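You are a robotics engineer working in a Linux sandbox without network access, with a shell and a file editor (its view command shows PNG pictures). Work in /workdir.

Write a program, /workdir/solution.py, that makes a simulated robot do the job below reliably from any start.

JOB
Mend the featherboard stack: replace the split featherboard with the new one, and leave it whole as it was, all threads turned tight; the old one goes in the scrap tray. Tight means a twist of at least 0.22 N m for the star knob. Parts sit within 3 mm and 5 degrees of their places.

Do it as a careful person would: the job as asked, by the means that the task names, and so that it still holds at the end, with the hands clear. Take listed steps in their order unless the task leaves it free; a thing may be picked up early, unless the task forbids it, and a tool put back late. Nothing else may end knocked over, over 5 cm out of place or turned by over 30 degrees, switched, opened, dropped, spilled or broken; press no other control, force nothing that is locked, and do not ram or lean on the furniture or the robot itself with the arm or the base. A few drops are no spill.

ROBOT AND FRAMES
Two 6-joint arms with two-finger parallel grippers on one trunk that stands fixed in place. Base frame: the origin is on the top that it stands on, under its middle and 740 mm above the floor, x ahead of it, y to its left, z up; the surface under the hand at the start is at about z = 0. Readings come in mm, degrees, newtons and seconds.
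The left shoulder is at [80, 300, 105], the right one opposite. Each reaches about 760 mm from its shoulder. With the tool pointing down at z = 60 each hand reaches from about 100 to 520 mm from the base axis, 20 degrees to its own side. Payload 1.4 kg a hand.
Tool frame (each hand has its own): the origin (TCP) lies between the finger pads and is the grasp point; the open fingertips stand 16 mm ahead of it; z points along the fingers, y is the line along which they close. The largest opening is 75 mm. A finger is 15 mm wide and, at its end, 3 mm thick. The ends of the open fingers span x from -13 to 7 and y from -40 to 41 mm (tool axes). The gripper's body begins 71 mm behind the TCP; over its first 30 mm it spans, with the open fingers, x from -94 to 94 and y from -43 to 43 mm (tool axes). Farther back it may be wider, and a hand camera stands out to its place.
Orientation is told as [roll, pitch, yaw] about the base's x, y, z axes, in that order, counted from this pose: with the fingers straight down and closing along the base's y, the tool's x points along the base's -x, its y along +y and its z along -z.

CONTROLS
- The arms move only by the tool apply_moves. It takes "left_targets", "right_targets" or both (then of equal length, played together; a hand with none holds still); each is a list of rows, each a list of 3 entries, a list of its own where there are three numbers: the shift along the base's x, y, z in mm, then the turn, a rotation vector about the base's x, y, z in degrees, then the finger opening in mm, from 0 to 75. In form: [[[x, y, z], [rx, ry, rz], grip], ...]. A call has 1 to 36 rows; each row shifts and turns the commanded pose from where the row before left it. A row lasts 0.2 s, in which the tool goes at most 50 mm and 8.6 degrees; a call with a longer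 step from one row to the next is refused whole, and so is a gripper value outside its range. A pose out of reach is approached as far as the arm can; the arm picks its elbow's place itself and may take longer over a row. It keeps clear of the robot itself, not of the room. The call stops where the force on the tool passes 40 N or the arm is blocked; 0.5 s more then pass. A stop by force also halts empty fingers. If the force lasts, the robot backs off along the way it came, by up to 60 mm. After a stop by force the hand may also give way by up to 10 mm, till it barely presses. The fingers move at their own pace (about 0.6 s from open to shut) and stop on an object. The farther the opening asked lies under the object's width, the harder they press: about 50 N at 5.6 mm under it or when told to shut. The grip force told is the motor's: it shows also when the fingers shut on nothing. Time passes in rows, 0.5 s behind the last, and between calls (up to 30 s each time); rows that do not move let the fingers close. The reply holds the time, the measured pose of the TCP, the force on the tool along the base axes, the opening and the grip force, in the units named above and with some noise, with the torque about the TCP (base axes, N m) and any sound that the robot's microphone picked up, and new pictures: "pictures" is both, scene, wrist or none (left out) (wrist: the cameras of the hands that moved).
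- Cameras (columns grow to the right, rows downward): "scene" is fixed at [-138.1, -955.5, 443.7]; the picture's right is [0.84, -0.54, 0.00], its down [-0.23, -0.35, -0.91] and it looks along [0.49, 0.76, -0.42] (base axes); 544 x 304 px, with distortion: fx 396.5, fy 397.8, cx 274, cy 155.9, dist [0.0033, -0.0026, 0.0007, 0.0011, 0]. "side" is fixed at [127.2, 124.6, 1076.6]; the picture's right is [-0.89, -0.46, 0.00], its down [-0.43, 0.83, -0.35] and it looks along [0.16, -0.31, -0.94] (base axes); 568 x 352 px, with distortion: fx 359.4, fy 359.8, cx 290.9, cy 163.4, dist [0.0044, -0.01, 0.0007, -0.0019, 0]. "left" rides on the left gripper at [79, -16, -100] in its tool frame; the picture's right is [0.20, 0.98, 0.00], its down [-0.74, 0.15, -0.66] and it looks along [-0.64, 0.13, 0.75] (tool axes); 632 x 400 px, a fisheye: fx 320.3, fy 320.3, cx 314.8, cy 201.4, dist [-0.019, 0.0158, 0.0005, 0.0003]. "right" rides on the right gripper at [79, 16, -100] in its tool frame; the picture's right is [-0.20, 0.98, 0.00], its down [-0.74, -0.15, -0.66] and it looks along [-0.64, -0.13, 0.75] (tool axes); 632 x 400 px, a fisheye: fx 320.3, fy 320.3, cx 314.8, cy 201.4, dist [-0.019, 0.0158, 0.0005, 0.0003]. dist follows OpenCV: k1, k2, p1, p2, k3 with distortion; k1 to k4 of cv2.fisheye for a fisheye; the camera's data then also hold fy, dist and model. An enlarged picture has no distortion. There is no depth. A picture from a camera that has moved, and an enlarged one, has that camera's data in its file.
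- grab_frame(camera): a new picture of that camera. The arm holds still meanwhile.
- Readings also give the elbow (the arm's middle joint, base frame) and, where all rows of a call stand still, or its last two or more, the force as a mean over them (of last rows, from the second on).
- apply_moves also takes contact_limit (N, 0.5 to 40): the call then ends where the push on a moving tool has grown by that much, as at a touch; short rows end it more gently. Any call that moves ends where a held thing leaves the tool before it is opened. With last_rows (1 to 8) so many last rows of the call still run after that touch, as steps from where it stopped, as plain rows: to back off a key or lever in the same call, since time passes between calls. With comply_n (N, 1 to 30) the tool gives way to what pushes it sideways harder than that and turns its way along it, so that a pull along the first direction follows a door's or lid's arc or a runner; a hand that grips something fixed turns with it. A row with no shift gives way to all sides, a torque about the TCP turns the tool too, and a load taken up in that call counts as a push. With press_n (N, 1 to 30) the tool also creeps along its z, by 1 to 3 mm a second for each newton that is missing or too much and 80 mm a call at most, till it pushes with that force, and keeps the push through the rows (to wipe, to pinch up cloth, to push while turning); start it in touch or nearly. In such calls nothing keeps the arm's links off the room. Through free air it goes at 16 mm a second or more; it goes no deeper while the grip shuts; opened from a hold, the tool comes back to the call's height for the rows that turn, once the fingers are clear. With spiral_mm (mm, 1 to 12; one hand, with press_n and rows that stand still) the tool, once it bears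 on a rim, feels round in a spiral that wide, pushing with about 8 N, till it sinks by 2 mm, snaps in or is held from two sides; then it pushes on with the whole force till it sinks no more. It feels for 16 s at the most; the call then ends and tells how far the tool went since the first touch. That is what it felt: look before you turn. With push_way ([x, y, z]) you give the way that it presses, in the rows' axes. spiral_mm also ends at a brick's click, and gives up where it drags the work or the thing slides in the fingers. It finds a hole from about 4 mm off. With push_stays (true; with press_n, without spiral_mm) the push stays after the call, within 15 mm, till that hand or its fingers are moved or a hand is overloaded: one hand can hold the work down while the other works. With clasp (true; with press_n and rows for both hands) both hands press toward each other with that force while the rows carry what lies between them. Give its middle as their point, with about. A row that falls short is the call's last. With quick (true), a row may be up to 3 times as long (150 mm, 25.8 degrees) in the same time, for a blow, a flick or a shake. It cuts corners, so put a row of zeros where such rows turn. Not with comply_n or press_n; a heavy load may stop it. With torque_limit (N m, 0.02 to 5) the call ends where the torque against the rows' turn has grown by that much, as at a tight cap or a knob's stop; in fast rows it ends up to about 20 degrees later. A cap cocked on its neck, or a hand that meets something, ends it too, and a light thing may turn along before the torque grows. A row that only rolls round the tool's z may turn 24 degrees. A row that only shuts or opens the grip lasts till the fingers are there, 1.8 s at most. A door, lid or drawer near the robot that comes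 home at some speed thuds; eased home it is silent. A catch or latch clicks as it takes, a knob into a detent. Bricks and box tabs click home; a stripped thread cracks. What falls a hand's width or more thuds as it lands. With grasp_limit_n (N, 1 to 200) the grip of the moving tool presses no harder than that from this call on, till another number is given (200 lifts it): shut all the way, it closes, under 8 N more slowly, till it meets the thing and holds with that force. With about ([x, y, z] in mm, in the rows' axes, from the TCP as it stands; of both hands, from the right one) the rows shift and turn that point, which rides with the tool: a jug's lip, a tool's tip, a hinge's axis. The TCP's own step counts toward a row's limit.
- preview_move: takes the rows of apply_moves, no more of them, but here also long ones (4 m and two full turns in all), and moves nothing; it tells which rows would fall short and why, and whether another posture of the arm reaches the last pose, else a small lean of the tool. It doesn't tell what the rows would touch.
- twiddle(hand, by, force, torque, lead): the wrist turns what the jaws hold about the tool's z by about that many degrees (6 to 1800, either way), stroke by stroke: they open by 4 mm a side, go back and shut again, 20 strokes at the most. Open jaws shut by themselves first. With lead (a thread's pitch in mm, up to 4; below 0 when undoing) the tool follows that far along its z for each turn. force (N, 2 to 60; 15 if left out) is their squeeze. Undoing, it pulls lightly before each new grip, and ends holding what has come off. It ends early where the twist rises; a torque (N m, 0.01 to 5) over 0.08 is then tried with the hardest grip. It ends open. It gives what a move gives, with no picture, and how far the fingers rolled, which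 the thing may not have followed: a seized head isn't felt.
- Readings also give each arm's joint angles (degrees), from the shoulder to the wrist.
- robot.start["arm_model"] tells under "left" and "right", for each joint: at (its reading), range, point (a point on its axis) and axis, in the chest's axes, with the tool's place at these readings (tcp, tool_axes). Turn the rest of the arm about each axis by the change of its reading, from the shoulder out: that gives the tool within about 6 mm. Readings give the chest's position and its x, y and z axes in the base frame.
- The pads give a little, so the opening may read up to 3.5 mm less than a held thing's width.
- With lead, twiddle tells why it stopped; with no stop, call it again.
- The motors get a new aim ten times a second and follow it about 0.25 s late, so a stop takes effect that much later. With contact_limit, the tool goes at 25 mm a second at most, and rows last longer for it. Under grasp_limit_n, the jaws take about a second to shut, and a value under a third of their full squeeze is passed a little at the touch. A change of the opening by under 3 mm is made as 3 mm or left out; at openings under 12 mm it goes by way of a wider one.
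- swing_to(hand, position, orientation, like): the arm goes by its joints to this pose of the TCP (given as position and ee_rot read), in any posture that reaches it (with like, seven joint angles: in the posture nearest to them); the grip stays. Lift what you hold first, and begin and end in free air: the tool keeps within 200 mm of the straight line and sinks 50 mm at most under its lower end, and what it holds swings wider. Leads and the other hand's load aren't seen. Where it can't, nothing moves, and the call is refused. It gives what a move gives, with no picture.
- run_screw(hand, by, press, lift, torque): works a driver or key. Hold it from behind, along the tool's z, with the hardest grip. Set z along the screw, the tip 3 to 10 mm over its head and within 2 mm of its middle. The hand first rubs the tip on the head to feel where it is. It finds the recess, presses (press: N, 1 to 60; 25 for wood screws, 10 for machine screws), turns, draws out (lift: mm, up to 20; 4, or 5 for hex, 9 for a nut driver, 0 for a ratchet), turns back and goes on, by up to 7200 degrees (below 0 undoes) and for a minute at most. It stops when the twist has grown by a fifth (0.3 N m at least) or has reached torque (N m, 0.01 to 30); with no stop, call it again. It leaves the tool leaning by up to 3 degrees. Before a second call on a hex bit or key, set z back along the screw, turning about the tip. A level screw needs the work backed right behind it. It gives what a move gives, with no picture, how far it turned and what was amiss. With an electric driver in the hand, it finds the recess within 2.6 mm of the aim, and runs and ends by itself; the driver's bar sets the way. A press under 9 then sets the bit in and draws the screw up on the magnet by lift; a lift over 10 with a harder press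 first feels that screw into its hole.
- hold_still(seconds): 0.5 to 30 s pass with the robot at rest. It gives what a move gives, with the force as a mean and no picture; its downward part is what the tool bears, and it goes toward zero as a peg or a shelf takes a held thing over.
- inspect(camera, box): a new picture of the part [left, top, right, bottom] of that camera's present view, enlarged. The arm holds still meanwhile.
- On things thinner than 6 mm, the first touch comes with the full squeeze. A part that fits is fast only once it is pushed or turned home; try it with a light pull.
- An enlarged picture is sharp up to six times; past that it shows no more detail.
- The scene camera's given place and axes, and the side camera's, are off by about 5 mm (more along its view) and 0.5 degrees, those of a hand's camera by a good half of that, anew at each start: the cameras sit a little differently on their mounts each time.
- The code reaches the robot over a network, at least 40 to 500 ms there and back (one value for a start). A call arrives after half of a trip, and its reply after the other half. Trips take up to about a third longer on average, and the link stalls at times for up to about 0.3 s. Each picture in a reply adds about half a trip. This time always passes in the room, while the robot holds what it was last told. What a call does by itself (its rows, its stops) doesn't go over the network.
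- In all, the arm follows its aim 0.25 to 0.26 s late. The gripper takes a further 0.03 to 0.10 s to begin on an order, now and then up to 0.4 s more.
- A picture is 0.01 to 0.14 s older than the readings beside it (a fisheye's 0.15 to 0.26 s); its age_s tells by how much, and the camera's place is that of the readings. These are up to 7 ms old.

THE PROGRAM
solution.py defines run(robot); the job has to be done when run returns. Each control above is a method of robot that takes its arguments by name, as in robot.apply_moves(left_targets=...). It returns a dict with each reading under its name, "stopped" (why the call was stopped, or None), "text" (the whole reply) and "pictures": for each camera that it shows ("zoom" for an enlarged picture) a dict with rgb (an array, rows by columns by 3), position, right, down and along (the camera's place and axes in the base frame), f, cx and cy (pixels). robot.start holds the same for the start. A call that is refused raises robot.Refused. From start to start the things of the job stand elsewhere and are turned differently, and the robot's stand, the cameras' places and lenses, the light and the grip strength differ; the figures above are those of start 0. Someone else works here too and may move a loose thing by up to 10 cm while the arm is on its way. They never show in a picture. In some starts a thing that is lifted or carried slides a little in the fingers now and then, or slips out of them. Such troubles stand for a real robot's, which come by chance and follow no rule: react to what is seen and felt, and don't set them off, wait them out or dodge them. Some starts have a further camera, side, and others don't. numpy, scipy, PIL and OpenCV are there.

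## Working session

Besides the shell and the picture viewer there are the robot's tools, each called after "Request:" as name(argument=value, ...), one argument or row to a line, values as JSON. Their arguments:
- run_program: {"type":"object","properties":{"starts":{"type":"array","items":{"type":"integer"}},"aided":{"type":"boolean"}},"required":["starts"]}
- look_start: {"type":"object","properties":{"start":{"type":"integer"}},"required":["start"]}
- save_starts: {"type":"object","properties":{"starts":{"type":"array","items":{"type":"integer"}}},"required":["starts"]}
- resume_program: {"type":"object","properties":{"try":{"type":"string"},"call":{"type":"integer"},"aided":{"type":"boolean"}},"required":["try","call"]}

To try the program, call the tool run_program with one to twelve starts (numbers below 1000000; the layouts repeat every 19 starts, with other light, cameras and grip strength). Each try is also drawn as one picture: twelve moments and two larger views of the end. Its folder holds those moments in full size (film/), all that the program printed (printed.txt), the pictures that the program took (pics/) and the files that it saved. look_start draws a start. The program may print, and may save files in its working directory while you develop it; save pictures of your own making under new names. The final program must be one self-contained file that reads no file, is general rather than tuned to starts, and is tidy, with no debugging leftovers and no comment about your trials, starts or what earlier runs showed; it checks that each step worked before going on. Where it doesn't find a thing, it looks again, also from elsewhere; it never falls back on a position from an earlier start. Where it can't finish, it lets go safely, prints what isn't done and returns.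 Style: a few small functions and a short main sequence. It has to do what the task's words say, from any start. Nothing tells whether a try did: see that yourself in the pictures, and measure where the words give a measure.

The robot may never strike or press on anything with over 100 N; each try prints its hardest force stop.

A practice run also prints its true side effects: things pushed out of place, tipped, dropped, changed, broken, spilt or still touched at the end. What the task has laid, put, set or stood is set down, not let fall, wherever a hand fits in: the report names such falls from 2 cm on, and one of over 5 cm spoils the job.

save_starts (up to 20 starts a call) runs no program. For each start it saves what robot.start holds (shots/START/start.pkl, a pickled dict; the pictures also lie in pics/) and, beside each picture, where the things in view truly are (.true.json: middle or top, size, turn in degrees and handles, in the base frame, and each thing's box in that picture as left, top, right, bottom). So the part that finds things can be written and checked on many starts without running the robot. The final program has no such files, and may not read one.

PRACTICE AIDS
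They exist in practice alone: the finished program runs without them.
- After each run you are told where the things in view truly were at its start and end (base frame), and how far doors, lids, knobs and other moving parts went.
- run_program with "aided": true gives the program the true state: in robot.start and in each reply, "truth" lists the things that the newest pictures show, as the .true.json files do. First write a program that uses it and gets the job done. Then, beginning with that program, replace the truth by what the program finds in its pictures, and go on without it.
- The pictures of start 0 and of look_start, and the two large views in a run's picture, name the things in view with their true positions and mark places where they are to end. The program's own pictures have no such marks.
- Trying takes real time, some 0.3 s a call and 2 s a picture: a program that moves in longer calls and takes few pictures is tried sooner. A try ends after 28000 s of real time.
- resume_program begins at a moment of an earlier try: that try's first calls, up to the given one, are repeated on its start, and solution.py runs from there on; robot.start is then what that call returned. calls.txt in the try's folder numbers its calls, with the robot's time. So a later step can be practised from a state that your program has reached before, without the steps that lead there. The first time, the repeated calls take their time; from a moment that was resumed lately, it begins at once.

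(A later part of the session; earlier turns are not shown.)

```bash
cd /workdir; cat src/a_core.py
```

```text
"""Mend the featherboard stack: swap the split featherboard for the new one.

All planning is in the station's frame: the origin is on the table midway between the two studs,
x points to the fence, y along it, z up.  The arms' readings are off by degrees, so each hand
camera matches the edges of a model of the station and its parts, and a Kalman filter turns
these matches into joint offsets.
"""
from collections import namedtuple
from functools import lru_cache
from itertools import product

import cv2
import numpy as np
from scipy.linalg import block_diag
from scipy.ndimage import maximum_filter1d
from scipy.spatial import ConvexHull
from scipy.spatial.transform import Rotation


class Trouble(Exception):
    """A step that could not be finished."""


# ---------------------------------------------------------------- poses (mm, degrees)

DOWN = np.diag([-1.0, 1.0, -1.0])
inv = np.linalg.inv
norm = np.linalg.norm
RANDOM = np.random.default_rng(0)


def unit(v):
    return v / (norm(v, axis=-1, keepdims=True) + 1e-12)


def turn(vector):
    return cv2.Rodrigues(np.radians(np.asarray(vector, float)))[0]


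def pose(position=(0, 0, 0), yaw=0.0, axes=None):
    T = np.eye(4)
    T[:3, :3] = turn([0, 0, yaw]) if axes is None else axes
    T[:3, 3] = position
    return T


def hand_pose(position, yaw=0.0, pitch=0.0, roll=0.0):
    return pose(position, axes=turn([0, 0, yaw]) @ turn([0, pitch, 0]) @ turn([roll, 0, 0]) @ DOWN)


def hand_angles(T):
    """Yaw, pitch and roll of a hand."""
    return Rotation.from_matrix(T[:3, :3] @ DOWN).as_euler('xyz', degrees=True)[::-1]


def carry(T, points):
    return np.asarray(points, float) @ T[:3, :3].T + T[:3, 3]


def nudge(step, about=(0, 0, 0)):
    """The motion that shifts by step[:3] and turns by step[3:] about a point."""
    R = turn(step[3:])
    return pose(about - R @ about + step[:3], axes=R)


def gap(A, B):
    """Shift and turn that lead from pose B to pose A."""
    return np.r_[A[:3, 3] - B[:3, 3], Rotation.from_matrix(A[:3, :3] @ B[:3, :3].T).as_rotvec(degrees=True)]


def raised(T, by):
    return pose((0, 0, by)) @ T


def at_height(T, z):
    return raised(T, z - T[2, 3])


def backed(T, by):
    return T @ pose((0, 0, -by))


def apart(A, B):
    return norm((A - B)[:2, 3])


def yaw_of(T):
    return np.degrees(np.arctan2(T[1, 0], T[0, 0]))


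def tilt_of(T):
    return np.degrees(np.arccos(np.clip(T[2, 2], -1, 1)))


def wrap(angle):
    return (angle + 180) % 360 - 180


def circle(radius, count):
    angles = np.arange(count) * 2 * np.pi / count
    return radius * np.c_[np.cos(angles), np.sin(angles), 0 * angles]


# ---------------------------------------------------------------- shapes

COLOURS = dict(table=(185, 180, 170), insert=(62, 62, 68), red=(160, 42, 40), black=(28, 28, 30),
               blue=(35, 65, 105), wood=(205, 160, 105), old=(75, 52, 32), metal=(140, 140, 142),
               yellow=(190, 140, 20), fence=(130, 92, 55), finger=(45, 45, 45), hole=(30, 20, 16))
DARK = ('black', 'finger', 'red', 'old', 'blue', 'insert')


class Solid:
    """A convex body: its face planes, and points with directions along its edges."""

    def __init__(self, corners, colour, step=3.0):
        self.corners = corners = np.asarray(corners, float)
        self.colour, self.centre = colour, corners.mean(0)
        self.radius = norm(corners - self.centre, axis=1).max()
        hull = ConvexHull(corners)
        self.planes = np.unique(hull.equations.round(5) + 0.0, axis=0)
        points, ways = [], []
        for i, face in enumerate(hull.simplices):
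            for k, j in enumerate(hull.neighbors[i]):
                a, b = corners[np.delete(face, k)]
                if j > i and hull.equations[i, :3] @ hull.equations[j, :3] < 0.9999 and norm(b - a) > 0.5:
                    n = max(1, round(norm(b - a) / step))
                    points += [a + (b - a) * (t + 0.5) / n for t in range(n)]
                    ways += [unit(b - a)] * n
        self.points, self.ways = np.array(points), np.array(ways)


def skin(corners, count):
    """Points spread evenly over the convex hull of the corners, and its normals there."""
    hull = ConvexHull(corners)
    triangles = corners[hull.simplices]
    area = norm(np.cross(triangles[:, 1] - triangles[:, 0], triangles[:, 2] - triangles[:, 0]), axis=1).cumsum()
    k = np.searchsorted(area, (np.arange(count) + 0.5) / count * area[-1])
    return np.einsum('ni,nij->nj', RANDOM.dirichlet((1, 1, 1), count), triangles[k]), hull.equations[k, :3]


def prism(outline, z0, z1, colour, step=3.0):
    return Solid([(x, y, z) for x, y in outline for z in (z0, z1)], colour, step)


def block(x0, x1, y0, y1, z0, z1, colour, step=3.0):
    return prism([(x0, y0), (x1, y0), (x1, y1), (x0, y1)], z0, z1, colour, step)


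def disc(x, y, radius, z0, z1, colour, sides=16):
    return prism(circle(radius / np.cos(np.pi / sides), sides)[:, :2] + (x, y), z0, z1, colour)


STUDS = (-40, 40)
STUD_TOP = 75.0
SHOULDER = 55.0  # the height at which the studs' threads meet their thicker shanks
HOLE = 4.75
FENCE = 95.6
TIP = 18.5  # how far ahead of the tool's origin the fingers touch


def holes(top):
    return [disc(0, y, HOLE, top - 1, top + 0.05, 'hole') for y in STUDS]


def board_shape(colour):
    comb = [(12, -65), (38, -46.8), (38, 65.3), (12, 46)]
    return [block(-20, 12, -65, 65, 0, 14, colour), prism(comb, 0, 14, colour)] + holes(14)


def strip_shape(width, length, height, colour):
    return [block(-width / 2, width / 2, -length / 2, length / 2, 0, height, colour)] + holes(height)


def knob_shape():
    quarter = [(19.9, 2.3), (18.4, 4.4), (13, 7.5)]
    lobes = [(sx * k * x, sy * k * y, z) for x, y in quarter for sx in (-1, 1) for sy in (-1, 1)
             for k, z in ((0.8, 13.1), (1, 14.6), (1, 25), (0.92, 27))]
    return [Solid(carry(pose(yaw=a), lobes), 'black') for a in (30, 90, 150)] + [disc(0, 0, 9.2, 0, 16, 'black', 12)]


def station_shape():
    fence = [block(FENCE, 115, 26.3 * s, 330 * s, 0, 61, 'fence', 6) for s in (-1, 1)]
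    studs = [disc(0, y, 3.85, 5, STUD_TOP - 0.5, 'metal', 12) for y in STUDS]
    return [block(28.9, 95.7, -110.1, 110.1, -1, 0.1, 'insert'), disc(71, 0, 21, -1, 0.2, 'red', 32),
            disc(71, 0, 10.9, -1, 0.3, 'black', 20), block(-20.2, 20, -87.5, 87.5, 0, 6, 'metal')] + fence + studs


def tray_shape():
    def ring(inset, z):
        x, y = 61.5 - inset, 100.5 - inset
        half = [(x, 11 - y), (x, y - 11), (x - 11, y), (11 - x, y)]
        return [(s * a, s * b, z) for s in (1, -1) for a, b in half]

    rings = np.array([ring(0, 31.5), ring(3, 31.5), ring(5, 0), ring(8, 0)])
    walls = [Solid(np.r_[rings[:, k], rings[:, k - 1]], 'yellow', 5) for k in range(8)]
    return walls + [Solid(ring(6, 0) + ring(6, 3), 'yellow', 500)]


def finger_shape(opening, margin=0.0):
    """Both fingers in the tool's frame, from their cross-sections: z, far x, inner y, outer y."""
    cuts = [(16 + 2 * margin, -5, -0.35, 2.65), (-9.8, -27.2, 0.25, 7.1), (-52.9, -67.2, 3.4, 25.2)]
    if margin:
        cuts.append((-66, -67.2, 3.4, 25.2))
    rings = [[(x, y + opening / 2, z) for x in (far - margin, 6.7 + margin) for y in (inner - margin, outer + margin)]
             for z, far, inner, outer in cuts]
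    return [Solid(np.array(a + b) * (1, side, 1), 'finger', 1.5) for side in (-1, 1) for a, b in zip(rings, rings[1:])]


RAIL = block(-80, 12, -95, 95, -100, -59, 'finger', 10)


@lru_cache
def hand_points(opening):
    """Points all over the hand, in the tool's frame."""
    solids = finger_shape(opening) + [RAIL, block(-94, 100, -45, 45, -130, -73, 'finger', 10)]
    return np.vstack([points for s in solids for points in (s.corners, s.points, skin(s.corners, 200)[0])]) + (0, 0, TIP - 16)


FIXED = np.zeros(6)
SEATED = np.array([0.7, 0.7, 0, 0, 0, 0.7])
THREADED = np.array([0.2, 0.2, 2, 0, 0, 12])
LYING = np.array([4, 4, 0, 0, 0, 4])
HELD = np.array([1, 0.7, 0, 0, 0, 0.5])
ASKEW = np.array([4, 4, 4, 5, 5, 5])


class Thing:
    """A shape at a pose: in the station's frame, or in the tool's while an arm holds it.

    slack tells how far it may be from that pose, as shifts and turns in that frame's axes.
    rests are the poses in which it can lie on a table; twins are the turns after which it looks the same."""

    def __init__(self, name, solids, T=None, slack=FIXED, holder=None, ups=((0, 0, 1),), twins=((0, 0, 0),)):
        self.name, self.solids, self.T, self.slack, self.holder = name, solids, T, slack, holder
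        self.colour = solids[0].colour
        self.corners = np.vstack([s.corners for s in solids])
        self.points = np.vstack([s.points for s in solids])
        self.low, self.high = self.corners.min(0), self.corners.max(0)
        self.middle = (self.low + self.high) / 2
        self.rests = [self.resting(unit(np.array(up, float))) for up in ups]
        self.twins = [nudge(np.r_[0, 0, 0, twin], self.middle) for twin in twins]
        self.match, self.edges = 0.0, 0

    def resting(self, up):
        axis = unit(np.cross(up, (0, 0, 1))) if up[:2].any() else np.array([1, 0, 0])
        return pose((0, 0, -(self.corners @ up).min()), axes=turn(axis * np.degrees(np.arccos(up[2]))))

    def place(self):
        return self.holder.pose() @ self.T if self.holder else self.T

    def centre(self):
        return carry(self.place(), self.middle)

    def bottom(self):
        return carry(self.place(), self.corners)[:, 2].min()

    def lay(self, T, slack):
        self.T, self.slack, self.holder = T, slack, None

    def seen(self, least=0.58):
        return self.edges >= 15 and self.match > least


# ---------------------------------------------------------------- matching shapes to pictures

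class View:
    """A picture with its lens."""

    def __init__(self, picture):
        self.image = picture['rgb'].astype(np.float32)
        self.f, self.centre = picture['f'], np.array([picture['cx'], picture['cy']])
        self.fisheye = picture['dist'] if picture.get('model') == 'fisheye' else None

    def project(self, P):
        if self.fisheye is None:
            return P[:, :2] / np.maximum(P[:, 2:], 1e-3) * self.f + self.centre
        r = np.hypot(P[:, 0], P[:, 1]) + 1e-9
        angle = np.arctan2(r, P[:, 2])
        bent = angle * np.polyval([*self.fisheye[::-1], 1], angle ** 2)
        return P[:, :2] * (bent / r)[:, None] * self.f + self.centre

    def rays(self, pixels):
        """The directions that these pixels of a fisheye picture look in."""
        off = (pixels - self.centre) / self.f
        angle = norm(off, axis=1) + 1e-9
        return np.c_[off * (np.sin(angle) / angle)[:, None], np.cos(angle)]

    def shows(self, P):
        size = np.array(self.image.shape[1::-1])
        pixel = self.project(P)
        return (P[:, 2] > 15) & (pixel > 4).all(1) & (pixel < size - 5).all(1) & (norm(pixel - size / 2, axis=1) < 0.56 * size[0])

    def sample(self, pixels):
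        pixels = pixels.astype(np.float32)
        return cv2.remap(self.image, pixels[..., 0], pixels[..., 1], cv2.INTER_LINEAR, borderMode=cv2.BORDER_REPLICATE)


def cast(scene, rays):
    """For rays from the camera: the distance to the first solid hit, its index (or -1) and the face's normal."""
    depth, hit, normal = np.full(len(rays), np.inf), np.full(len(rays), -1), np.zeros((len(rays), 3))
    for i, (solid, T) in enumerate(scene):
        centre, normals = carry(T, solid.centre), solid.planes[:, :3] @ T[:3, :3].T
        near = np.flatnonzero((rays @ centre) ** 2 > centre @ centre - solid.radius ** 2)
        slope = rays[near] @ normals.T + 1e-12
        reach = (normals @ T[:3, 3] - solid.planes[:, 3]) / slope
        entries = np.where(slope < 0, reach, -np.inf)
        entry = entries.max(1)
        first = (entry < np.where(slope > 0, reach, np.inf).min(1)) & (entry > 0) & (entry < depth[near])
        depth[near[first]], hit[near[first]], normal[near[first]] = entry[first], i, normals[entries[first].argmax(1)]
    return depth, hit, normal


class Edges:
    """The edge points of things that a camera should see, with the contrast expected across each."""

    def __init__(self, view, camera, things, screens=()):
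        bodies = [(thing, inv(camera) @ thing.place()) for thing in [*things, *screens]]
        scene = [(solid, T) for thing, T in bodies for solid in thing.solids]
        owners = np.array([k for k, thing in enumerate(things) for _ in thing.solids])
        drawn = scene[:len(owners)]
        P = np.vstack([carry(T, solid.points) for solid, T in drawn])
        way = np.vstack([solid.ways @ T[:3, :3].T for solid, T in drawn])
        own = np.concatenate([np.full(len(solid.points), i) for i, (solid, _) in enumerate(drawn)])
        keep = view.shows(P) & (np.abs((unit(P) * way).sum(1)) < 0.95)
        P, way, own = P[keep], way[keep], own[keep]

        aside = unit(np.cross(P, way))
        rays = np.r_[unit(P) - aside * 1.6 / view.f, unit(P) + aside * 1.6 / view.f]
        depth, hit, normal = (a.reshape(2, len(P), *a.shape[1:]) for a in cast(scene, rays))
        beyond = depth - norm(P, axis=1)
        names = np.array([solid.colour for solid, _ in scene] + ['table'])[hit]
        crease = names[0] == names[1]
        keep = (((hit == own) & (np.abs(beyond) < 4)).any(0) & ~((hit != own) & (beyond < -2.5)).any(0)
                & ~(crease & ((normal[0] * normal[1]).sum(1) > 0.75)))
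        shade = np.where(hit < 0, 1, 0.68 + 0.32 * np.clip(normal @ camera[2, :3], 0, 1))
        colour = np.array([COLOURS[s.colour] for s, _ in scene] + [COLOURS['table']])[hit] * shade[..., None]
        shiny = (names == 'metal').any(0) & ~np.isin(names, DARK).any(0)

        self.view, self.P, self.owner, self.crease = view, P[keep], owners[own[keep]], crease[keep]
        contrast = (colour[1] - colour[0]) / (colour.sum(0) + 30)
        self.contrast = np.where((names == 'hole').any(0)[:, None], contrast.mean(1, keepdims=True), contrast)[keep]
        self.unsigned = (crease | shiny)[keep]
        self.shading = 0.75 * ((self.contrast.std(1) > 0.05) & ~self.unsigned)[:, None]  # hue outweighs shadows
        self.contrast -= self.shading * self.contrast.mean(1, keepdims=True)
        self.pixel = view.project(self.P)
        self.along = unit(view.project(self.P + 0.1 * way[keep]) - self.pixel)
        self.across = self.along[:, ::-1] * (-1, 1)
        self.across *= np.sign(self.shift(aside[keep]))[:, None]

    def shift(self, motion):
        """Pixels across the edge by which each point moves for a small motion of it."""
        return ((self.view.project(self.P + 0.05 * motion) - self.pixel) * self.across).sum(1) * 20

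    def slopes(self, frame, about):
        """Pixels per mm of shift and per degree of turn, along the axes of a frame (camera's coordinates)."""
        axes = frame[:3, :3].T
        arm = self.P - about
        return np.array([self.shift(a) for a in axes] + [self.shift(np.radians(np.cross(a, arm))) for a in axes]).T

    def profiles(self, reach):
        """How well the picture shows the expected edge at each offset, and the bare size of the step there."""
        pixels = self.pixel[:, None] + np.arange(-reach - 2, reach + 3)[:, None] * self.across[:, None]
        line = sum(self.view.sample(pixels + k * self.along[:, None]) for k in range(-2, 3)) / 5
        before, after = (line[:, :-4] + line[:, 1:-3]) / 2, (line[:, 3:-1] + line[:, 4:]) / 2
        contrast = (after - before) / (after + before + 30)
        contrast -= self.shading[:, None] * contrast.mean(2, keepdims=True)
        agree = np.clip(((unit(contrast) * unit(self.contrast)[:, None]).sum(2) - 0.2) / 0.6, 0, 1)
        size = norm(contrast, axis=2) * np.where(self.unsigned[:, None], 1, agree)
        usual = np.where(self.unsigned, 0.08, 0.04 + 0.25 * norm(self.contrast, axis=1))[:, None]
        return size ** 2 / (size ** 2 + usual ** 2), norm(after - before, axis=2)

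    def offsets(self, reach):
        """The offset of the likeliest edge in the picture from each point, and its quality."""
        quality, step = self.profiles(reach + 1)
        offset = np.arange(-reach, reach + 1)
        quality = quality[:, 1:-1] * (step[:, 1:-1] >= step[:, :-2]) * (step[:, 1:-1] > step[:, 2:])
        i, j = np.arange(len(step)), (quality * np.exp(-(offset / reach) ** 2)).argmax(1)
        a, b, c = step[i, j], step[i, j + 1], step[i, j + 2]
        return offset[j] + np.clip(0.5 * (a - c) / (a - 2 * b + c - 1e-6), -0.5, 0.5), quality[i, j]


def swarm(quality, start, slopes):
    """The step, in standard deviations, that lays the most points on edges; start and slopes are in pixels."""
    reach = quality.shape[1] // 2
    quality = quality - quality.mean(1, keepdims=True)
    rows, best = np.arange(len(quality)), np.zeros((1, slopes.shape[1]))
    for blur, spread in ((7, 1.2), (5, 0.4), (3, 0.15), (1, 0.06)):
        wide = maximum_filter1d(quality, blur, axis=1)
        wide[:, [0, -1]] = 0
        steps = best[RANDOM.integers(len(best), size=1500)] + RANDOM.normal(size=(1500, best.shape[1])) * spread
        steps = np.r_[best, steps]
        columns = np.clip(np.rint(start + steps @ slopes.T).astype(int) + reach, 0, 2 * reach)
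        best = steps[np.argsort((steps ** 2).sum(1) - wide[rows, columns].sum(1))[:25]]
    return best[0]


def fit(arm, view, things, screens):
    """Correct the arm's offsets and the poses of the things so that their edges lie on the picture's."""
    spread = block_diag(np.linalg.cholesky(arm.doubt), *[np.diag(t.slack) for t in things])
    first = len(arm.error)
    columns = [slice(first + 6 * k, first + 6 * k + 6) for k in range(len(things))]
    total = np.zeros(len(spread))

    def linearise():
        camera = arm.camera()
        edges = Edges(view, camera, things, screens)
        slopes = np.zeros((len(edges.P), len(total)))
        standing = np.array([t.holder is None for t in things])[edges.owner]
        slopes[standing, :first] = -(edges.slopes(inv(camera), np.zeros(3)) @ arm.motions(camera[:3, 3]))[standing]
        for k, thing in enumerate(things):
            mine = edges.owner == k
            if thing.slack.any() and mine.any():
                frame = inv(arm.mount if thing.holder else camera)
                slopes[mine, columns[k]] = edges.slopes(frame, carry(inv(camera), thing.centre()))[mine]
        return edges, slopes @ spread

    def advance(step):
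        total[:] += step
        step = spread @ step
        arm.error += step[:first]
        for thing, part in zip(things, columns):
            thing.T = nudge(step[part], carry(thing.T, thing.middle)) @ thing.T

    edges, slopes = linearise()
    if len(edges.P) < 10:
        for thing in things:
            thing.match, thing.edges = 0.0, 0
        return
    quality = edges.profiles(45)[0] * np.where(edges.crease, 0.3, 1)[:, None]
    firm = np.array([t.holder is None and t.slack.max() <= 1 for t in things])[edges.owner]
    step = np.zeros(len(total))
    for mine, part in [(firm, slice(0, first))] + [(edges.owner == k, part) for k, part in enumerate(columns)]:
        if mine.sum() > 15 and slopes[mine, part].any():
            step[part] = swarm(quality[mine], slopes[mine] @ step, slopes[mine, part])
    advance(step)

    for reach in (7, 4, 3):
        edges, slopes = linearise()
        if len(edges.P) == 0:
            break
        offset, quality = edges.offsets(reach)
        step = np.zeros(len(total))
        for _ in range(6):
            miss = offset - slopes @ step
            weight = 0.4 * quality * np.where(edges.crease, 0.3, 1) / (1 + (4 * miss / reach) ** 2) ** 2
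            information = slopes.T @ (slopes * weight[:, None]) + np.eye(len(total))
            step = np.linalg.solve(information, slopes.T @ (weight * offset) - total)
        advance(step)
        arm.doubt = (spread @ inv(information) @ spread.T)[:first, :first]
        good = (quality > 0.35) & (np.abs(miss) < 1.6)
        for k, thing in enumerate(things):
            mine = (edges.owner == k) & ~edges.crease
            thing.edges, thing.match = mine.sum(), good[mine].sum() / max(mine.sum(), 1)


# ---------------------------------------------------------------- the arms

JOINTS = [0, 1, 3, 4, 5, 6]
CLOSE_UP = [160, 0, 470, 310]
OPEN = 75.0


class Arm:
    """One arm with its hand camera, moved in the station's frame with its learnt errors taken out."""

    def __init__(self, robot, side):
        self.robot, self.side, self.grip = robot, side, OPEN
        model = robot.start['arm_model'][side]
        self.chest = pose(robot.start['chest position'], axes=np.array(robot.start['chest axes']).T)
        self.axes, self.pivots = unit(np.array(model['axis'])[JOINTS]), np.array(model['point'])[JOINTS]
        self.zero, self.limits = np.array(model['at'])[JOINTS], np.array(model['range'])[JOINTS]
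        self.tool = pose(model['tcp'], axes=Rotation.from_matrix(np.array(model['tool_axes']).T).as_matrix())
        self.base = np.eye(4)
        self.error = np.zeros(9)  # six joint offsets, then a shift of the whole arm
        self.doubt = np.diag([4, 0.7, 0.7, 3, 3, 3, 25, 25, 2]) ** 2.0
        self.take(robot.start)
        self.aim = self.last_look = self.joints  # aim: where the joints would come to rest in free air
        lens = robot.start['pictures'][side]
        self.lens = View(lens)
        axes = Rotation.from_matrix(np.array([lens['right'], lens['down'], lens['along']]).T).as_matrix()
        self.mount = inv(self.pose()) @ pose(lens['position'], axes=axes)

    def take(self, reply):
        roll, pitch, yaw = reply[self.side + '_ee_rot']
        read = hand_pose(reply[self.side + '_position'], yaw, pitch, roll)
        joints = np.array(reply[self.side + '_joint angles'])[JOINTS]
        self.joints = self.solve(self.pose(joints) @ inv(self.as_read(joints)) @ read, joints)
        self.width, self.twist = reply[self.side + '_width'], reply[self.side + '_torque'][2]
        self.force = norm(reply[self.side + '_contact_force'])
        self.reply = reply

    def chain(self, joints, T):
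        """The tool's pose for these joint angles with the chest at T, and the joints' axes and pivots."""
        axes, pivots = [], []
        for axis, pivot, angle in zip(self.axes, self.pivots, joints - self.zero):
            axes.append(T[:3, :3] @ axis)
            pivots.append(carry(T, pivot))
            T = T @ nudge(np.r_[0, 0, 0, axis * angle], pivot)
        return T @ self.tool, np.array(axes), np.array(pivots)

    def true_chain(self, joints):
        return self.chain(joints + self.error[:6], pose(self.error[6:]) @ self.base @ self.chest)

    def as_read(self, joints):
        return self.chain(joints, self.chest)[0]

    def pose(self, joints=None):
        return self.true_chain(self.joints if joints is None else joints)[0]

    def camera(self):
        return self.pose() @ self.mount

    def foot(self):
        return self.true_chain(self.joints)[2][0, :2]

    def bearing(self, target):
        out = target[:2, 3] - self.foot()
        return np.degrees(np.arctan2(out[1], out[0]))

    def motions(self, point, joints=None):
        """How a point on the hand shifts and turns with each of the arm's errors."""
        _, axes, pivots = self.true_chain(self.joints if joints is None else joints)
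        return np.c_[np.c_[np.radians(np.cross(axes, point - pivots)), axes].T, np.eye(6, 3)]

    def solve(self, target, joints):
        """The joint readings, near the given ones, at which the tool is truly at the target."""
        for _ in range(30):
            now = self.pose(joints)
            miss = gap(target, now)
            if np.abs(miss).max() < 0.02:
                break
            step = np.linalg.lstsq(self.motions(now[:3, 3], joints)[:, :6], miss, rcond=1e-4)[0]
            joints = joints + step * min(1, 25 / np.abs(step).max())
        return joints

    def room(self, target):
        """About the degrees that the joints have to spare at the target; below zero it is out of reach."""
        bearing, sign = self.bearing(target), self.axes[0, 2]
        wrist = wrap(bearing - hand_angles(target)[0])
        joints = self.solve(target, np.array([sign * (bearing - yaw_of(self.base)), 15, 95, 70, 90, sign * wrist]))
        if np.abs(gap(target, self.pose(joints))).max() > 0.1:
            return -90.0
        tool, _, pivots = self.chain(joints, self.chest)
        off_foot = norm(backed(tool, 80)[:2, 3] - pivots[0, :2]) - np.interp(abs(wrist), (25, 45, 70, 110), (166, 134, 134, 164))
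        return min((joints - self.limits[:, 0]).min(), (self.limits[:, 1] - joints).min(), off_foot / 2)

    def spelt(self, T):
        """Position and angles of a hand pose, with the yaw on the side to which the wrist can turn."""
        yaw, pitch, roll = hand_angles(T)
        return np.r_[T[:3, 3], self.bearing(T) + wrap(yaw - self.bearing(T)), pitch, roll]

    def rows(self, targets, speed=25, spin=8):
        """Rows that lead the aim straight through the targets at so many mm and degrees a row."""
        a, rows, longest = self.spelt(self.pose(self.aim)), [], 8.5 if spin <= 8 else 25
        for b in map(self.spelt, targets):
            count = int(max(norm((b - a)[:3]) / speed, np.abs((b - a)[3:]).sum() / spin)) + 1
            for c in np.linspace(a, b, count + 1)[1:]:
                before, self.aim = self.aim, self.solve(hand_pose(c[:3], *c[3:]), self.aim)
                step = gap(self.as_read(self.aim), self.as_read(before))
                parts = int(max(norm(step[:3]) / 49, norm(step[3:]) / longest)) + 1
                rows += [[list(step[:3] / parts), list(step[3:] / parts), self.grip]] * parts
            a = b
        return rows

    def rest(self, grip=None):
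        """A row that stands still, till the fingers are at a new opening if one is given."""
        self.grip = self.grip if grip is None else float(min(grip, OPEN))
        return [[[0, 0, 0], [0, 0, 0], self.grip]]

    def play(self, rows, **options):
        """Run rows; tell whether they ran to their end."""
        for k in range(0, len(rows), 36):
            try:
                self.take(self.robot.apply_moves(**{self.side + '_targets': rows[k:k + 36]}, **options))
            except self.robot.Refused as refusal:
                self.reply = dict(self.reply, stopped=str(refusal))
            if self.reply['stopped']:
                self.aim = self.joints
                return False
        return True

    def learn_aim(self):
        """In free air, draw the aim toward the readings: only half way where friction may explain the gap."""
        lag = gap(self.pose(), self.pose(self.aim))
        self.aim = self.aim + (self.joints - self.aim) * (1 if max(norm(lag[:3]) / 3.5, norm(lag[3:]) / 2) > 1 else 0.5)

    def push(self, *targets, speed=6):
        """Move where something may be in the way; the soft arm then stays behind its aim."""
        if not self.play(self.rows(targets, speed) + self.rest()):
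            raise Trouble(f'the {self.side} arm stopped short: {self.reply["stopped"]}')

    def go(self, *targets, speed=25):
        """Move through free air."""
        self.push(*targets, speed=speed)
        if self.force > 8 and norm(gap(self.pose(), targets[-1])[:3]) > 3:
            raise Trouble(f'something is in the way of the {self.side} arm')
        self.learn_aim()

    def settle(self, target, within=0.7, tries=6):
        """Go to the target and work off what friction and sag leave over."""
        for _ in range(tries):
            miss = gap(target, self.pose())
            if norm(miss[:3]) < within and norm(miss[3:]) < within:
                break
            self.go(target, speed=12)

    def picture(self, box=CLOSE_UP):
        """An enlarged part of the hand camera's view, or without a box all of it."""
        drift = np.minimum(0.06 + 0.02 * np.abs(self.joints - self.last_look), 0.3)
        self.doubt = self.doubt + np.diag(np.r_[drift, 0.2, 0.2, 0.2] ** 2)
        self.last_look = self.joints
        if box is None:
            return View(self.robot.grab_frame(camera=self.side)['pictures'][self.side])
        return View(self.robot.inspect(camera=self.side, box=box)['pictures']['zoom'])

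    def hand(self):
        return Thing('hand', finger_shape(self.width, 1.5) + [RAIL], np.eye(4), holder=self)

    def find_mount(self):
        """Learn where the camera sits on the hand from the outline of the fingers."""
        view = self.picture([180, 90, 450, 360])
        rail = Thing('rail', [block(-80, 30, -95, 95, -100, -50, 'finger', 100)], np.eye(4), holder=self)
        for slack in (3, 3, 1):
            fingers = Thing('fingers', finger_shape(self.width), np.eye(4), np.repeat([slack, 0.1], 3), self)
            fit(self, view, [fingers], [rail])
            self.mount = inv(fingers.T) @ self.mount
        return fingers.seen()
```

```bash
cd /workdir; cat src/b_find.py
```

```text
# ---------------------------------------------------------------- the things of the job

Grasp = namedtuple('Grasp', 'T width opening cost')
UPRIGHT = np.array([0, 0, 1.0])


class Part(Thing):
    """A thing that is handled: its seat on the stack, and the ways in which the jaws can take it.

    The jaws close along one of its axes in closings.  The usual grasp comes from straight above and ends with
    the fingertips so far over its underside.  It is stood upright by way of its first few rests, the stages."""

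    def __init__(self, name, solids, seat, tips, closings, stages, heart=None, slack=SEATED, **looks):
        super().__init__(name, solids, pose(seat), slack, **looks)
        self.seat = self.home = pose(seat)
        self.stages, self.heart = self.rests[:stages], self.middle if heart is None else np.array(heart)
        self.closings = [side * np.array(closing, float) for closing in closings for side in (1, -1)]
        self.usual = [grasp for closing in self.closings if closing[2] == 0
                      for grasp in self.grasps(closing, -UPRIGHT, self.heart * (1, 1, 0) + tips * UPRIGHT, 0)]
        self.width = self.usual[0].width

    def grasps(self, closing, approach, tips, cost):
        T = pose(tips - TIP * approach, axes=np.c_[np.cross(closing, approach), closing, approach])
        width = round(np.ptp(self.corners @ closing))
        return [Grasp(T, width, min(width + 18, OPEN), cost), Grasp(T, width, width + 9, cost + 8)]

    def all_grasps(self):
        """Grasps from all round each closing axis, at several depths and places along the part."""
        for closing in self.closings:
            first, depths = (-UPRIGHT, (8, 5, 2, -1)) if closing[2] == 0 else (np.array([1, 0, 0]), (0, -10, -18))
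            for approach in [turn(angle * closing) @ first for angle in range(0, 360, 15)]:
                for along, depth in product((0, -18, 18, -35, 35) if self.high[1] > 50 else (0,), depths):
                    tips = self.heart + (0, along, 0) + depth * approach
                    pads = tips - 3 * approach
                    if ((self.low < pads) & (pads < self.high)).all() and ((tips - self.corners) @ approach).max() < 68:
                        yield from self.grasps(closing, approach, tips, abs(along) / 3 + 3 * min(max(5 - depth, 0), 8))


def board(name, colour, height):
    return Part(name, board_shape(colour), (0, 0, height), 2.3, [(1, 0, 0), (0, 0, 1)], 3,
                ups=[(0, 0, 1), (0, -1, 0), (0, 0, -1), (0, 1, 0), (1, 0, 0), (-1, 0, 0)])


def strip(name, size, colour, height, tips):
    return Part(name, strip_shape(*size, colour), (0, 0, height), tips, [(1, 0, 0)], 1,
                ups=[(0, 0, 1), (1, 0, 0), (0, 1, 0)], twins=[(0, 0, 0), *180 * np.eye(3)])


def star_knob(y):
    return Part('star knob', knob_shape(), (0, y, 60), 6.5, circle(1, 12)[:6], 3, (0, 0, 20), THREADED,
                ups=[turn((0, tilt, 0)) @ UPRIGHT for tilt in (0, 105, 180, 57, 90)],
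                twins=[(0, 0, yaw) for yaw in range(0, 360, 60)])


class Bench:
    """Both arms and all that is known to stand on the table."""

    def __init__(self, robot):
        self.worker, self.helper = Arm(robot, 'right'), Arm(robot, 'left')
        self.station = Thing('station', station_shape(), np.eye(4))
        self.tray = Thing('scrap tray', tray_shape())
        self.split = board('split featherboard', 'old', 6)
        self.new = board('new featherboard', 'wood', 6)
        self.spacer = strip('spacer', (36, 116, 18), 'blue', 20, 3)
        self.red = board('red featherboard', 'red', 38)
        self.bar = strip('clamp bar', (24, 112, 8), 'metal', 52, 1.5)
        self.knobs = [star_knob(y) for y in STUDS]
        self.new.T = None
        self.parts = [self.split, self.new, self.spacer, self.red, self.bar, *self.knobs]
        self.things = [self.station, self.tray, *self.parts]

    def standing(self, but=None):
        return [thing for thing in self.things if thing.T is not None and thing.holder is None and thing is not but]

    def held(self, arm):
        return [thing for thing in self.things if thing.holder is arm]

    def screens(self, arm, thing):
        """All that may hide the thing from the arm's camera."""
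        return [other for other in self.standing() + self.held(arm) if other is not thing] + [arm.hand()]

    def look(self, arm, box=CLOSE_UP):
        """Take a picture and correct the arm and the things that it shows."""
        view = arm.picture(box)
        things = self.standing() + self.held(arm)
        before = [thing.T for thing in things]
        fit(arm, view, things, [arm.hand()])
        for thing, T in zip(things, before):
            if not thing.seen():
                thing.T = T
        return view


# ---------------------------------------------------------------- ways and places

def bodies(things):
    return [carry(thing.T, solid.corners) for thing in things for solid in thing.solids]


class Relief:
    """The heights of convex bodies over the table, with their outlines widened by a margin."""

    CORNER, SIZE = np.array([-400, -700]), np.array([700, 1600])

    def __init__(self, bodies, margin=0):
        self.heights = np.zeros(self.SIZE[::-1], np.float32)
        for corners in sorted(bodies, key=lambda corners: corners[:, 2].max()):
            outline, top = cv2.convexHull(self.cells(corners)), float(corners[:, 2].max())
            if top > 1:
                cv2.fillConvexPoly(self.heights, outline, top)
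                cv2.polylines(self.heights, [outline], True, top, max(2 * margin, 1))

    def cells(self, points):
        return np.clip(np.rint(points[..., :2] - self.CORNER), 0, self.SIZE - 1).astype(np.int32)

    def above(self, points):
        """How high each point lies over what is under it."""
        cells = self.cells(points)
        return points[..., 2] - self.heights[cells[..., 1], cells[..., 0]]


def aloft(bench, arm, way):
    """For each of these hand poses, the least height at which the hand and its load pass over all other things."""
    ground = Relief(bodies(bench.standing()), 20)
    points = np.vstack([hand_points(round(max(arm.width, arm.grip)))] + [carry(t.T, t.points) for t in bench.held(arm)])
    return [T[2, 3] + 11 - min(ground.above(carry(T, points)).min(), carry(T, points)[:, 2].min() - 32) for T in way]


def travel(bench, arm, target):
    """Bring the hand to the target, on a way as low as the things in between allow."""
    a, b = arm.spelt(arm.pose(arm.aim)), arm.spelt(target)
    count = int(max(norm((b - a)[:2]) / 24, np.abs(b - a)[3:].sum() / 7.5)) + 1
    way = [hand_pose(c[:3], *c[3:]) for c in np.linspace(a, b, count + 1)]
    heights = np.maximum(maximum_filter1d(aloft(bench, arm, way), 3), min(a[2], b[2]))
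    arm.go(*[at_height(T, z) for T, z in zip(way, heights)], target)


def reach(arm, H):
    """The arm's room for a hand at H and on the way there."""
    return min(arm.room(T) for T in (H, backed(H, 42), raised(H, 45)))


def lean(H):
    """The angle between the fingers and straight down."""
    return 180 - tilt_of(H)


def suits(rest, G, opening, least=1.0):
    """Tell whether a hand that holds a part at G keeps off the table when the part is at this rest."""
    return lean(rest @ G) < 62 and carry(rest @ G, hand_points(opening))[:, 2].min() > least


def best_grasp(bench, arm, part, grasps):
    """Of these grasps the one that is most upright, easiest on the joints and clearest of other things; or None."""
    grounds = [Relief(bodies(bench.standing(part)), margin) for margin in (1, 3, 5, 8)]
    best, least = None, np.inf
    for cost, grasp in sorted(((g.cost + lean(part.T @ g.T) / 2, g) for g in grasps), key=lambda entry: entry[0]):
        H = part.T @ grasp.T
        if cost < least and lean(H) < 62:
            hand = carry(H, hand_points(grasp.opening))
            tight = sum(ground.above(hand).min() < 0.5 for ground in grounds)
            room = reach(arm, H) if tight < len(grounds) and cost + 12 * tight < least else 0
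            cost += 12 * tight + max(15 - room, 0)
            if room > 2 and cost < least:
                best, least = grasp, cost
    return best


def lane(part, T):
    """The stretch of table over which the part is carried between the stack and a pose."""
    return np.vstack([carry(pose(P[:3, 3] * (1, 1, 0), yaw_of(P)), part.corners) for P in (part.seat, T)])


def free_place(bench, arm, part, G, stage, near, lanes=()):
    """The nearest pose at which the arm can put down the part, held at G, for the working arm to go on with it."""
    rest, others = part.stages[stage], bodies(bench.standing(part))
    ground = Relief(others + [block(-45, 95, -110, 110, 0, 9, 'table').corners], 24)
    ways, close, fixed = Relief(lanes, 8), Relief(others, 6), Relief(bodies(t for t in (bench.tray, bench.new) if lanes))
    onward = part.usual if stage == 0 else sorted(
        (g for g in part.all_grasps() if suits(part.stages[stage - 1], g.T, g.opening) and lean(rest @ g.T) < 62),
        key=lambda g: g.cost + lean(rest @ g.T) / 2)[:8]
    now = hand_angles(part.place() @ G)[0]
    turns = [(pose(yaw=yaw) @ rest, abs(wrap(yaw + hand_angles(rest @ G)[0] - now))) for yaw in range(0, 360, 45 if stage else 90)]
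    spots = [(np.hypot(x - near[0, 3], y - near[1, 3]) + angle / 3, x, y, R)
             for x in range(-200, 61, 10) for y in range(-400, 401, 10) for R, angle in turns]
    for _, x, y, R in sorted(spots, key=lambda spot: spot[0]):
        T = pose((x, y, 0)) @ R
        points = carry(T, part.points)
        if (carry(inv(arm.base), T[:3, 3])[0] > 185 and max(norm(T[:2, 3] - a.foot()) for a in (arm, bench.worker)) < 400
                and min(ground.above(points).min(), ways.above(points).min()) > -1
                and fixed.above(np.linspace(points * (1, 1, 0), carry(pose(), part.points) * (1, 1, 0), 9)[:5]).min() > -1
                and close.above(carry(T @ G, hand_points(min(part.width + 18, OPEN)))).min() > -4
                and reach(arm, T @ G) > 6 and any(reach(bench.worker, T @ g.T) > 6 for g in onward)):
            return T
    return None


def plan_parking(bench, parts):
    """Give each part a place on the table such that no part will be carried over another."""
    lanes = [lane(bench.split, bench.tray.T), lane(bench.new, bench.new.T)]
    for part in parts:
        grasp = max(part.usual, key=lambda g: bench.worker.room(part.seat @ g.T))
        home = free_place(bench, bench.worker, part, grasp.T, 0, part.seat, lanes)
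        if home is not None:
            part.home = home
            lanes.append(lane(part, home))


def vantage(arm, bearing, radius, height=135):
    """A hand pose from which to look down; the bearing counts from straight ahead toward the other arm."""
    yaw = yaw_of(arm.base) + (bearing if arm.side == 'right' else -bearing)
    return hand_pose(carry(pose((*arm.foot(), height), yaw), (radius, 0, 0)), yaw)


def vantages(arm):
    return [vantage(arm, bearing, radius) for bearing in (10, -15, 35, -40, 55) for radius in (270, 170, 350)]


def viewpoints(bench, arm, points, height):
    """Two hand poses at a height, turned well apart, from which the camera sees the most of these points."""
    def worth(H):
        hand = Thing('hand', arm.hand().solids, H)
        shown = visible(arm.lens, H @ arm.mount, points, bench.standing() + [hand]).mean()
        return shown - abs(arm.spelt(H)[3] - arm.spelt(arm.pose())[3]) / 1000

    middle = pose(points.mean(0))
    bearing, radius = arm.bearing(middle), norm(middle[:2, 3] - arm.foot())
    spots = [carry(pose((*arm.foot(), height), bearing), (r, 0, 0)) for r in np.unique(np.clip(radius, (145, 175), 400))]
    poses = [hand_pose(spot, bearing + yaw) for spot in spots for yaw in range(-105, 106, 35)]
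    poses = sorted((H for H in poses if arm.room(H) > 2), key=worth, reverse=True)
    return poses[:1] + [H for H in poses if abs(wrap(yaw_of(H) - yaw_of(poses[0]))) > 60][:1]


# ---------------------------------------------------------------- finding things

def visible(view, camera, points, screens):
    P = carry(inv(camera), points)
    free = view.shows(P)
    scene = [(solid, inv(camera) @ thing.place()) for thing in screens for solid in thing.solids]
    free[free] = cast(scene, unit(P[free]))[0] > norm(P[free], axis=1) - 3
    return free


def tint(colours):
    """Colours on a scale on which light and shade count for little."""
    logs = np.log(np.asarray(colours, np.float32) + 15)
    return logs - 0.7 * logs.mean(-1, keepdims=True)


def blurred(image, *widths):
    return sum(cv2.GaussianBlur(image, (0, 0), width) * width for width in widths)


class Clues:
    """What each pixel of a fisheye picture says for a thing: its colour, and edges that nothing known explains."""

    def __init__(self, view, camera, thing, screens, limit=FENCE + 20):
        self.view, self.camera, self.thing = view, camera, thing
        self.points, self.normals = skin(thing.corners, 100)
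        image = cv2.resize(view.image, None, fx=0.5, fy=0.5, interpolation=cv2.INTER_AREA)
        self.shape = image.shape[:2]
        rays = view.rays(np.indices(self.shape)[::-1].reshape(2, -1).T * 2 + 0.5)
        scene = [(solid, inv(camera) @ other.place()) for other in screens for solid in other.solids]
        self.depth, hit, _ = cast(scene, rays)
        self.rays = rays @ camera[:3, :3].T
        ahead = camera[0, 3] + self.rays[:, 0] * np.minimum(self.depth, camera[2, 3] / np.maximum(-self.rays[:, 2], 0.01))
        near = view.shows(100 * rays) & (self.rays[:, 2] < -0.45) & (ahead < limit)
        bare = near & (hit < 0)

        colours = tint(image).reshape(-1, 3)
        colours += tint(COLOURS['table']) - np.median(colours[bare & (self.rays[:, 2] < -0.7)], axis=0)
        known = tint([COLOURS[solid.colour] for solid, _ in scene] + [COLOURS['table']])[hit]
        step = tint(COLOURS[thing.colour]) - known
        size = norm(step, axis=1) + 1e-6
        share = ((colours - known) * step).sum(1) / size ** 2
        astray = norm(colours - known - share[:, None] * step, axis=1) / size
        fill = (np.clip(3 * (share - astray), 0, 2) - 1) * np.clip(size / 0.3, 0, 1) ** 2 * np.where(astray > 0.7, 0.4, 1)
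        self.fill = blurred((fill * near).reshape(self.shape), 1).ravel()
        self.seeds = self.fill > 0.3
        self.grain = None
        if thing.colour == 'metal':  # bright metal has the table's colour
            self.grain = grain(image, (bare | self.seeds).reshape(self.shape)).ravel()
            self.seeds |= np.abs(self.grain) > 0.6

    def cells(self, pixels):
        return np.ravel_multi_index(np.rint(pixels / 2 - 0.25).astype(int).T[::-1], self.shape, mode='clip')

    def score(self, R, t):
        """For poses given as rotations and shifts: about the share of the thing's outline that the picture bears out."""
        R, t = R.transpose(0, 2, 1) @ self.camera[:3, :3], (t[:, None] - self.camera[:3, 3]) @ self.camera[:3, :3]
        P = (self.points @ R + t).reshape(-1, 3)
        k = self.cells(self.view.project(P))
        area = np.abs(((self.normals @ R).reshape(-1, 3) * unit(P)).sum(1))
        score = 2 * (self.fill[k] * area * (norm(P, axis=1) < self.depth[k] + 6)).reshape(len(R), -1).mean(1)
        if self.grain is not None:
            solid = self.thing.solids[0]
            a, b = (self.view.project((points[::3] @ R + t).reshape(-1, 3)) for points in (solid.points, solid.points + solid.ways))
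            score += (self.grain[self.cells(a)] * (unit(b - a) @ (1, -1j)) ** 2).real.reshape(len(R), -1).mean(1)
        return score

    def climb(self, rest=None, ground=None):
        """Poses that score well, the best first: at a given rest, or tumbled anyhow onto the ground."""
        def dropped(R, t):
            if ground:
                t[:, 2] -= ground.above(np.r_[self.points, self.thing.corners[::3]] @ R.transpose(0, 2, 1) + t[:, None]).min(1)
            return R, t

        if self.seeds.sum() < 20:
            return []
        count, kept, brood, axes = (8000, 80, 20, (1, 1, 1)) if ground else (3000, 40, 12, (0, 0, 1))
        R = Rotation.from_quat(RANDOM.normal(size=(count, 4)) * (*axes, 1)).as_matrix() @ (np.eye(3) if ground else rest[:3, :3])
        offset = np.einsum('nij,nj->ni', R, RANDOM.choice(self.points, count))
        level = -(self.points @ R[:, 2].T).min(0) if ground else rest[2, 3]
        k = RANDOM.choice(np.flatnonzero(self.seeds), count)
        distance = np.minimum((level + offset[:, 2] - self.camera[2, 3]) / self.rays[k, 2], self.depth[k] if ground else np.inf)
        R, t = dropped(R, self.camera[:3, 3] + self.rays[k] * distance[:, None] - offset)
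        best = np.argsort(-self.score(R, t))[:kept]
        for spread in np.geomspace(12, 1, 10):
            steps = RANDOM.normal(size=(kept * brood, 2, 3)) * [(1, 1, 0), axes] * spread
            steps[::brood] = 0
            R, t = R[best].repeat(brood, 0), t[best].repeat(brood, 0)
            turned = Rotation.from_rotvec(1.3 * steps[:, 1], degrees=True).as_matrix() @ R
            R, t = dropped(turned, t + steps[:, 0] + (R - turned) @ self.thing.middle)
            score = self.score(R, t)
            best = score.reshape(kept, brood).argmax(1) + np.arange(kept) * brood
        return [(score[k], pose(t[k], axes=R[k])) for k in best[np.argsort(-score[best])] if score[k] > 0.12]


def grain(image, free):
    """The sharp edges in the free part of a picture, as complex numbers with twice the angle of their direction."""
    light = np.log(image.mean(2) + 15)
    light -= cv2.GaussianBlur(light, (0, 0), 2)
    way = cv2.Scharr(light, -1, 0, 1) / 32 - 1j * cv2.Scharr(light, -1, 1, 0) / 32
    way = way ** 2 / (np.abs(way) ** 2 + max(5 * np.median(np.abs(way[free])), 0.012) ** 2)
    way *= cv2.erode(free.astype(np.uint8), np.ones((7, 7)))
    return (blurred(way.real, 1, 3) + 1j * blurred(way.imag, 1, 3)) / 2


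def twin_near(thing, T, near):
    """Of the poses in which the thing looks as it does at T, the one that is most upright and least turned from near."""
    return max((T @ twin for twin in thing.twins), key=lambda T: 3 * T[2, 2] + (T[:3, :3] * near[:3, :3]).sum())


def distinct(thing, guesses, count):
    """The first few of these poses that differ from one another."""
    kept = []
    for score, T in guesses:
        if len(kept) < count and all(np.abs(gap(T @ twin, other)).max() > 20 for _, other in kept for twin in thing.twins):
            kept.append((score, T))
    return kept


def guesses(bench, arm, view, thing):
    """Poses at which the picture may show a loose thing, each with its slack; the likeliest first."""
    clues = Clues(view, arm.camera(), thing, bench.screens(arm, thing))
    found = [(*guess, LYING) for rest in thing.rests for guess in distinct(thing, clues.climb(rest), 2)]
    if thing in bench.parts:
        ground = Relief([corners for corners in bodies(bench.standing(thing)) if np.ptp(corners[:, 0]) > 10])
        found += [(*guess, ASKEW) for guess in distinct(thing, clues.climb(ground=ground), 5)]
    found = sorted((guess for guess in found if guess[1][0, 3] < FENCE), key=lambda guess: -guess[0])
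    return [(T, slack) for score, T, slack in found if score > 0.5 * found[0][0]]


def unlikeliness(bench, thing):
    """How much it speaks against a pose askew if nothing holds the thing up, or nothing keeps it from falling flat."""
    if thing.slack is not ASKEW or thing.holder:
        return 0
    others, points = bodies(bench.standing(thing)), carry(thing.T, thing.points)
    beside = Relief(others, 3).above(points)
    return 0.07 + 0.15 * (Relief(others).above(points).min() > 2.5) + 0.15 * (np.maximum(beside, beside - points[:, 2] + 4).min() > 3)


def identify(bench, arm, view, thing, tries):
    """Fit the thing to the picture from each of these poses and slacks; keep the best fit if it is a sure one."""
    screens, error, doubt = bench.screens(arm, thing), arm.error, arm.doubt
    best, most = (0.0, 0, thing.T, thing.slack, error, doubt), 0
    for thing.T, thing.slack in tries:
        arm.error = error.copy()
        for _ in range(2):
            arm.doubt = doubt
            fit(arm, view, [thing], screens)
        whole = thing.holder or visible(view, arm.camera(), carry(thing.T, thing.corners), screens).mean() > 0.6
        merit = thing.match - unlikeliness(bench, thing)
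        if whole and thing.seen(0.6) and thing.bottom() > -4 and merit > most:
            best, most = (thing.match, thing.edges, thing.T, thing.slack, arm.error, arm.doubt), merit
    thing.match, thing.edges, thing.T, thing.slack, arm.error, arm.doubt = best
    return thing.seen()


def search(bench, arm, thing, near):
    """Look for a thing from one place after another, first round a pose, and look closely at what may be it."""
    thing.lay(None, LYING)
    around = at_height(near, 15)[:3, 3] + circle(45, 12)
    for place in viewpoints(bench, arm, around, 135) + sorted(vantages(arm), key=lambda place: apart(place, near)):
        travel(bench, arm, place)
        view = bench.look(arm, None)
        tries = guesses(bench, arm, view, thing)
        if identify(bench, arm, view, thing, tries):
            tries = [(thing.T, thing.slack)]
        for T, slack in tries[:1]:
            thing.T, corners = None, carry(T, thing.corners)
            for closer in viewpoints(bench, arm, corners, max(corners[:, 2].max() + 65, 100)):
                travel(bench, arm, closer)
                view = bench.look(arm, None)
                if identify(bench, arm, view, thing, [(T, slack)] + guesses(bench, arm, view, thing)):
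                    thing.T = twin_near(thing, thing.T, near)
                    return True
    return False


def find(bench, thing, near):
    """Find a thing that lies loose, with the other arm if the working arm does not see it."""
    if search(bench, bench.worker, thing, near):
        return
    call_helper(bench)
    found = search(bench, bench.helper, thing, near)
    retire(bench, bench.helper)
    if not found:
        raise Trouble(f'the {thing.name} is nowhere to be seen')


def retire(bench, arm):
    travel(bench, arm, vantage(arm, -5, 200))


def wake(arm):
    """Raise the hand and learn how its camera sits, with the bare table behind the fingers."""
    arm.go(at_height(arm.pose(), 132))
    for bearing in (0, 30, -30):
        arm.go(vantage(arm, bearing, 130, 128))
        if arm.find_mount():
            return
    raise Trouble(f'the {arm.side} camera does not show the fingers')


def call_helper(bench):
    retire(bench, bench.worker)
    if not bench.helper.base[:3, 3].any():
        bench.helper.base = bench.worker.base
        wake(bench.helper)


def lock_on(bench, arm):
    """Tie the arm to the station's frame, if its camera shows the stack from where it is."""
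    view, read, doubt = arm.picture(None), arm.camera(), arm.doubt
    marks = [Thing(t.name, t.solids, t.T) for t in (bench.station, bench.split, bench.spacer, bench.red, bench.bar)]

    def matches():
        arm.error = np.zeros(9)
        for _ in range(3):
            arm.doubt = doubt
            fit(arm, view, marks, [arm.hand(), *bench.knobs])
        return sum(t.match * t.edges for t in marks) > 0.6 * max(sum(t.edges for t in marks), 400)

    clues = Clues(view, read, bench.red, [arm.hand()], np.inf)
    clues.fill = np.maximum(clues.fill, -0.15)  # the bar and the knobs hide half of the red board
    for _, T in distinct(bench.red, clues.climb(bench.red.seat), 8):
        arm.base = bench.red.seat @ inv(T)
        if matches():
            base = arm.camera() @ inv(read)
            arm.base = pose((*base[:2, 3], 0), yaw_of(base))
            if matches():
                arm.doubt = 4 * arm.doubt
                return True
    arm.base, arm.error, arm.doubt = np.eye(4), np.zeros(9), doubt
    return False


def survey(bench):
    """Find the stack, learn the arm's errors on it, and find the tray and the new featherboard."""
    arm = bench.worker
    wake(arm)
    for place in vantages(arm):
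        arm.go(place)
        if lock_on(bench, arm):
            break
    else:
        raise Trouble('the stack is nowhere to be seen')
    for side in (-1, 1):
        travel(bench, arm, hand_pose((0, 45 * side, 125), 60 * side))
        bench.look(arm, None)
        bench.look(arm)
    find(bench, bench.tray, vantage(arm, -30, 350))
    find(bench, bench.new, vantage(arm, 45, 330))
```

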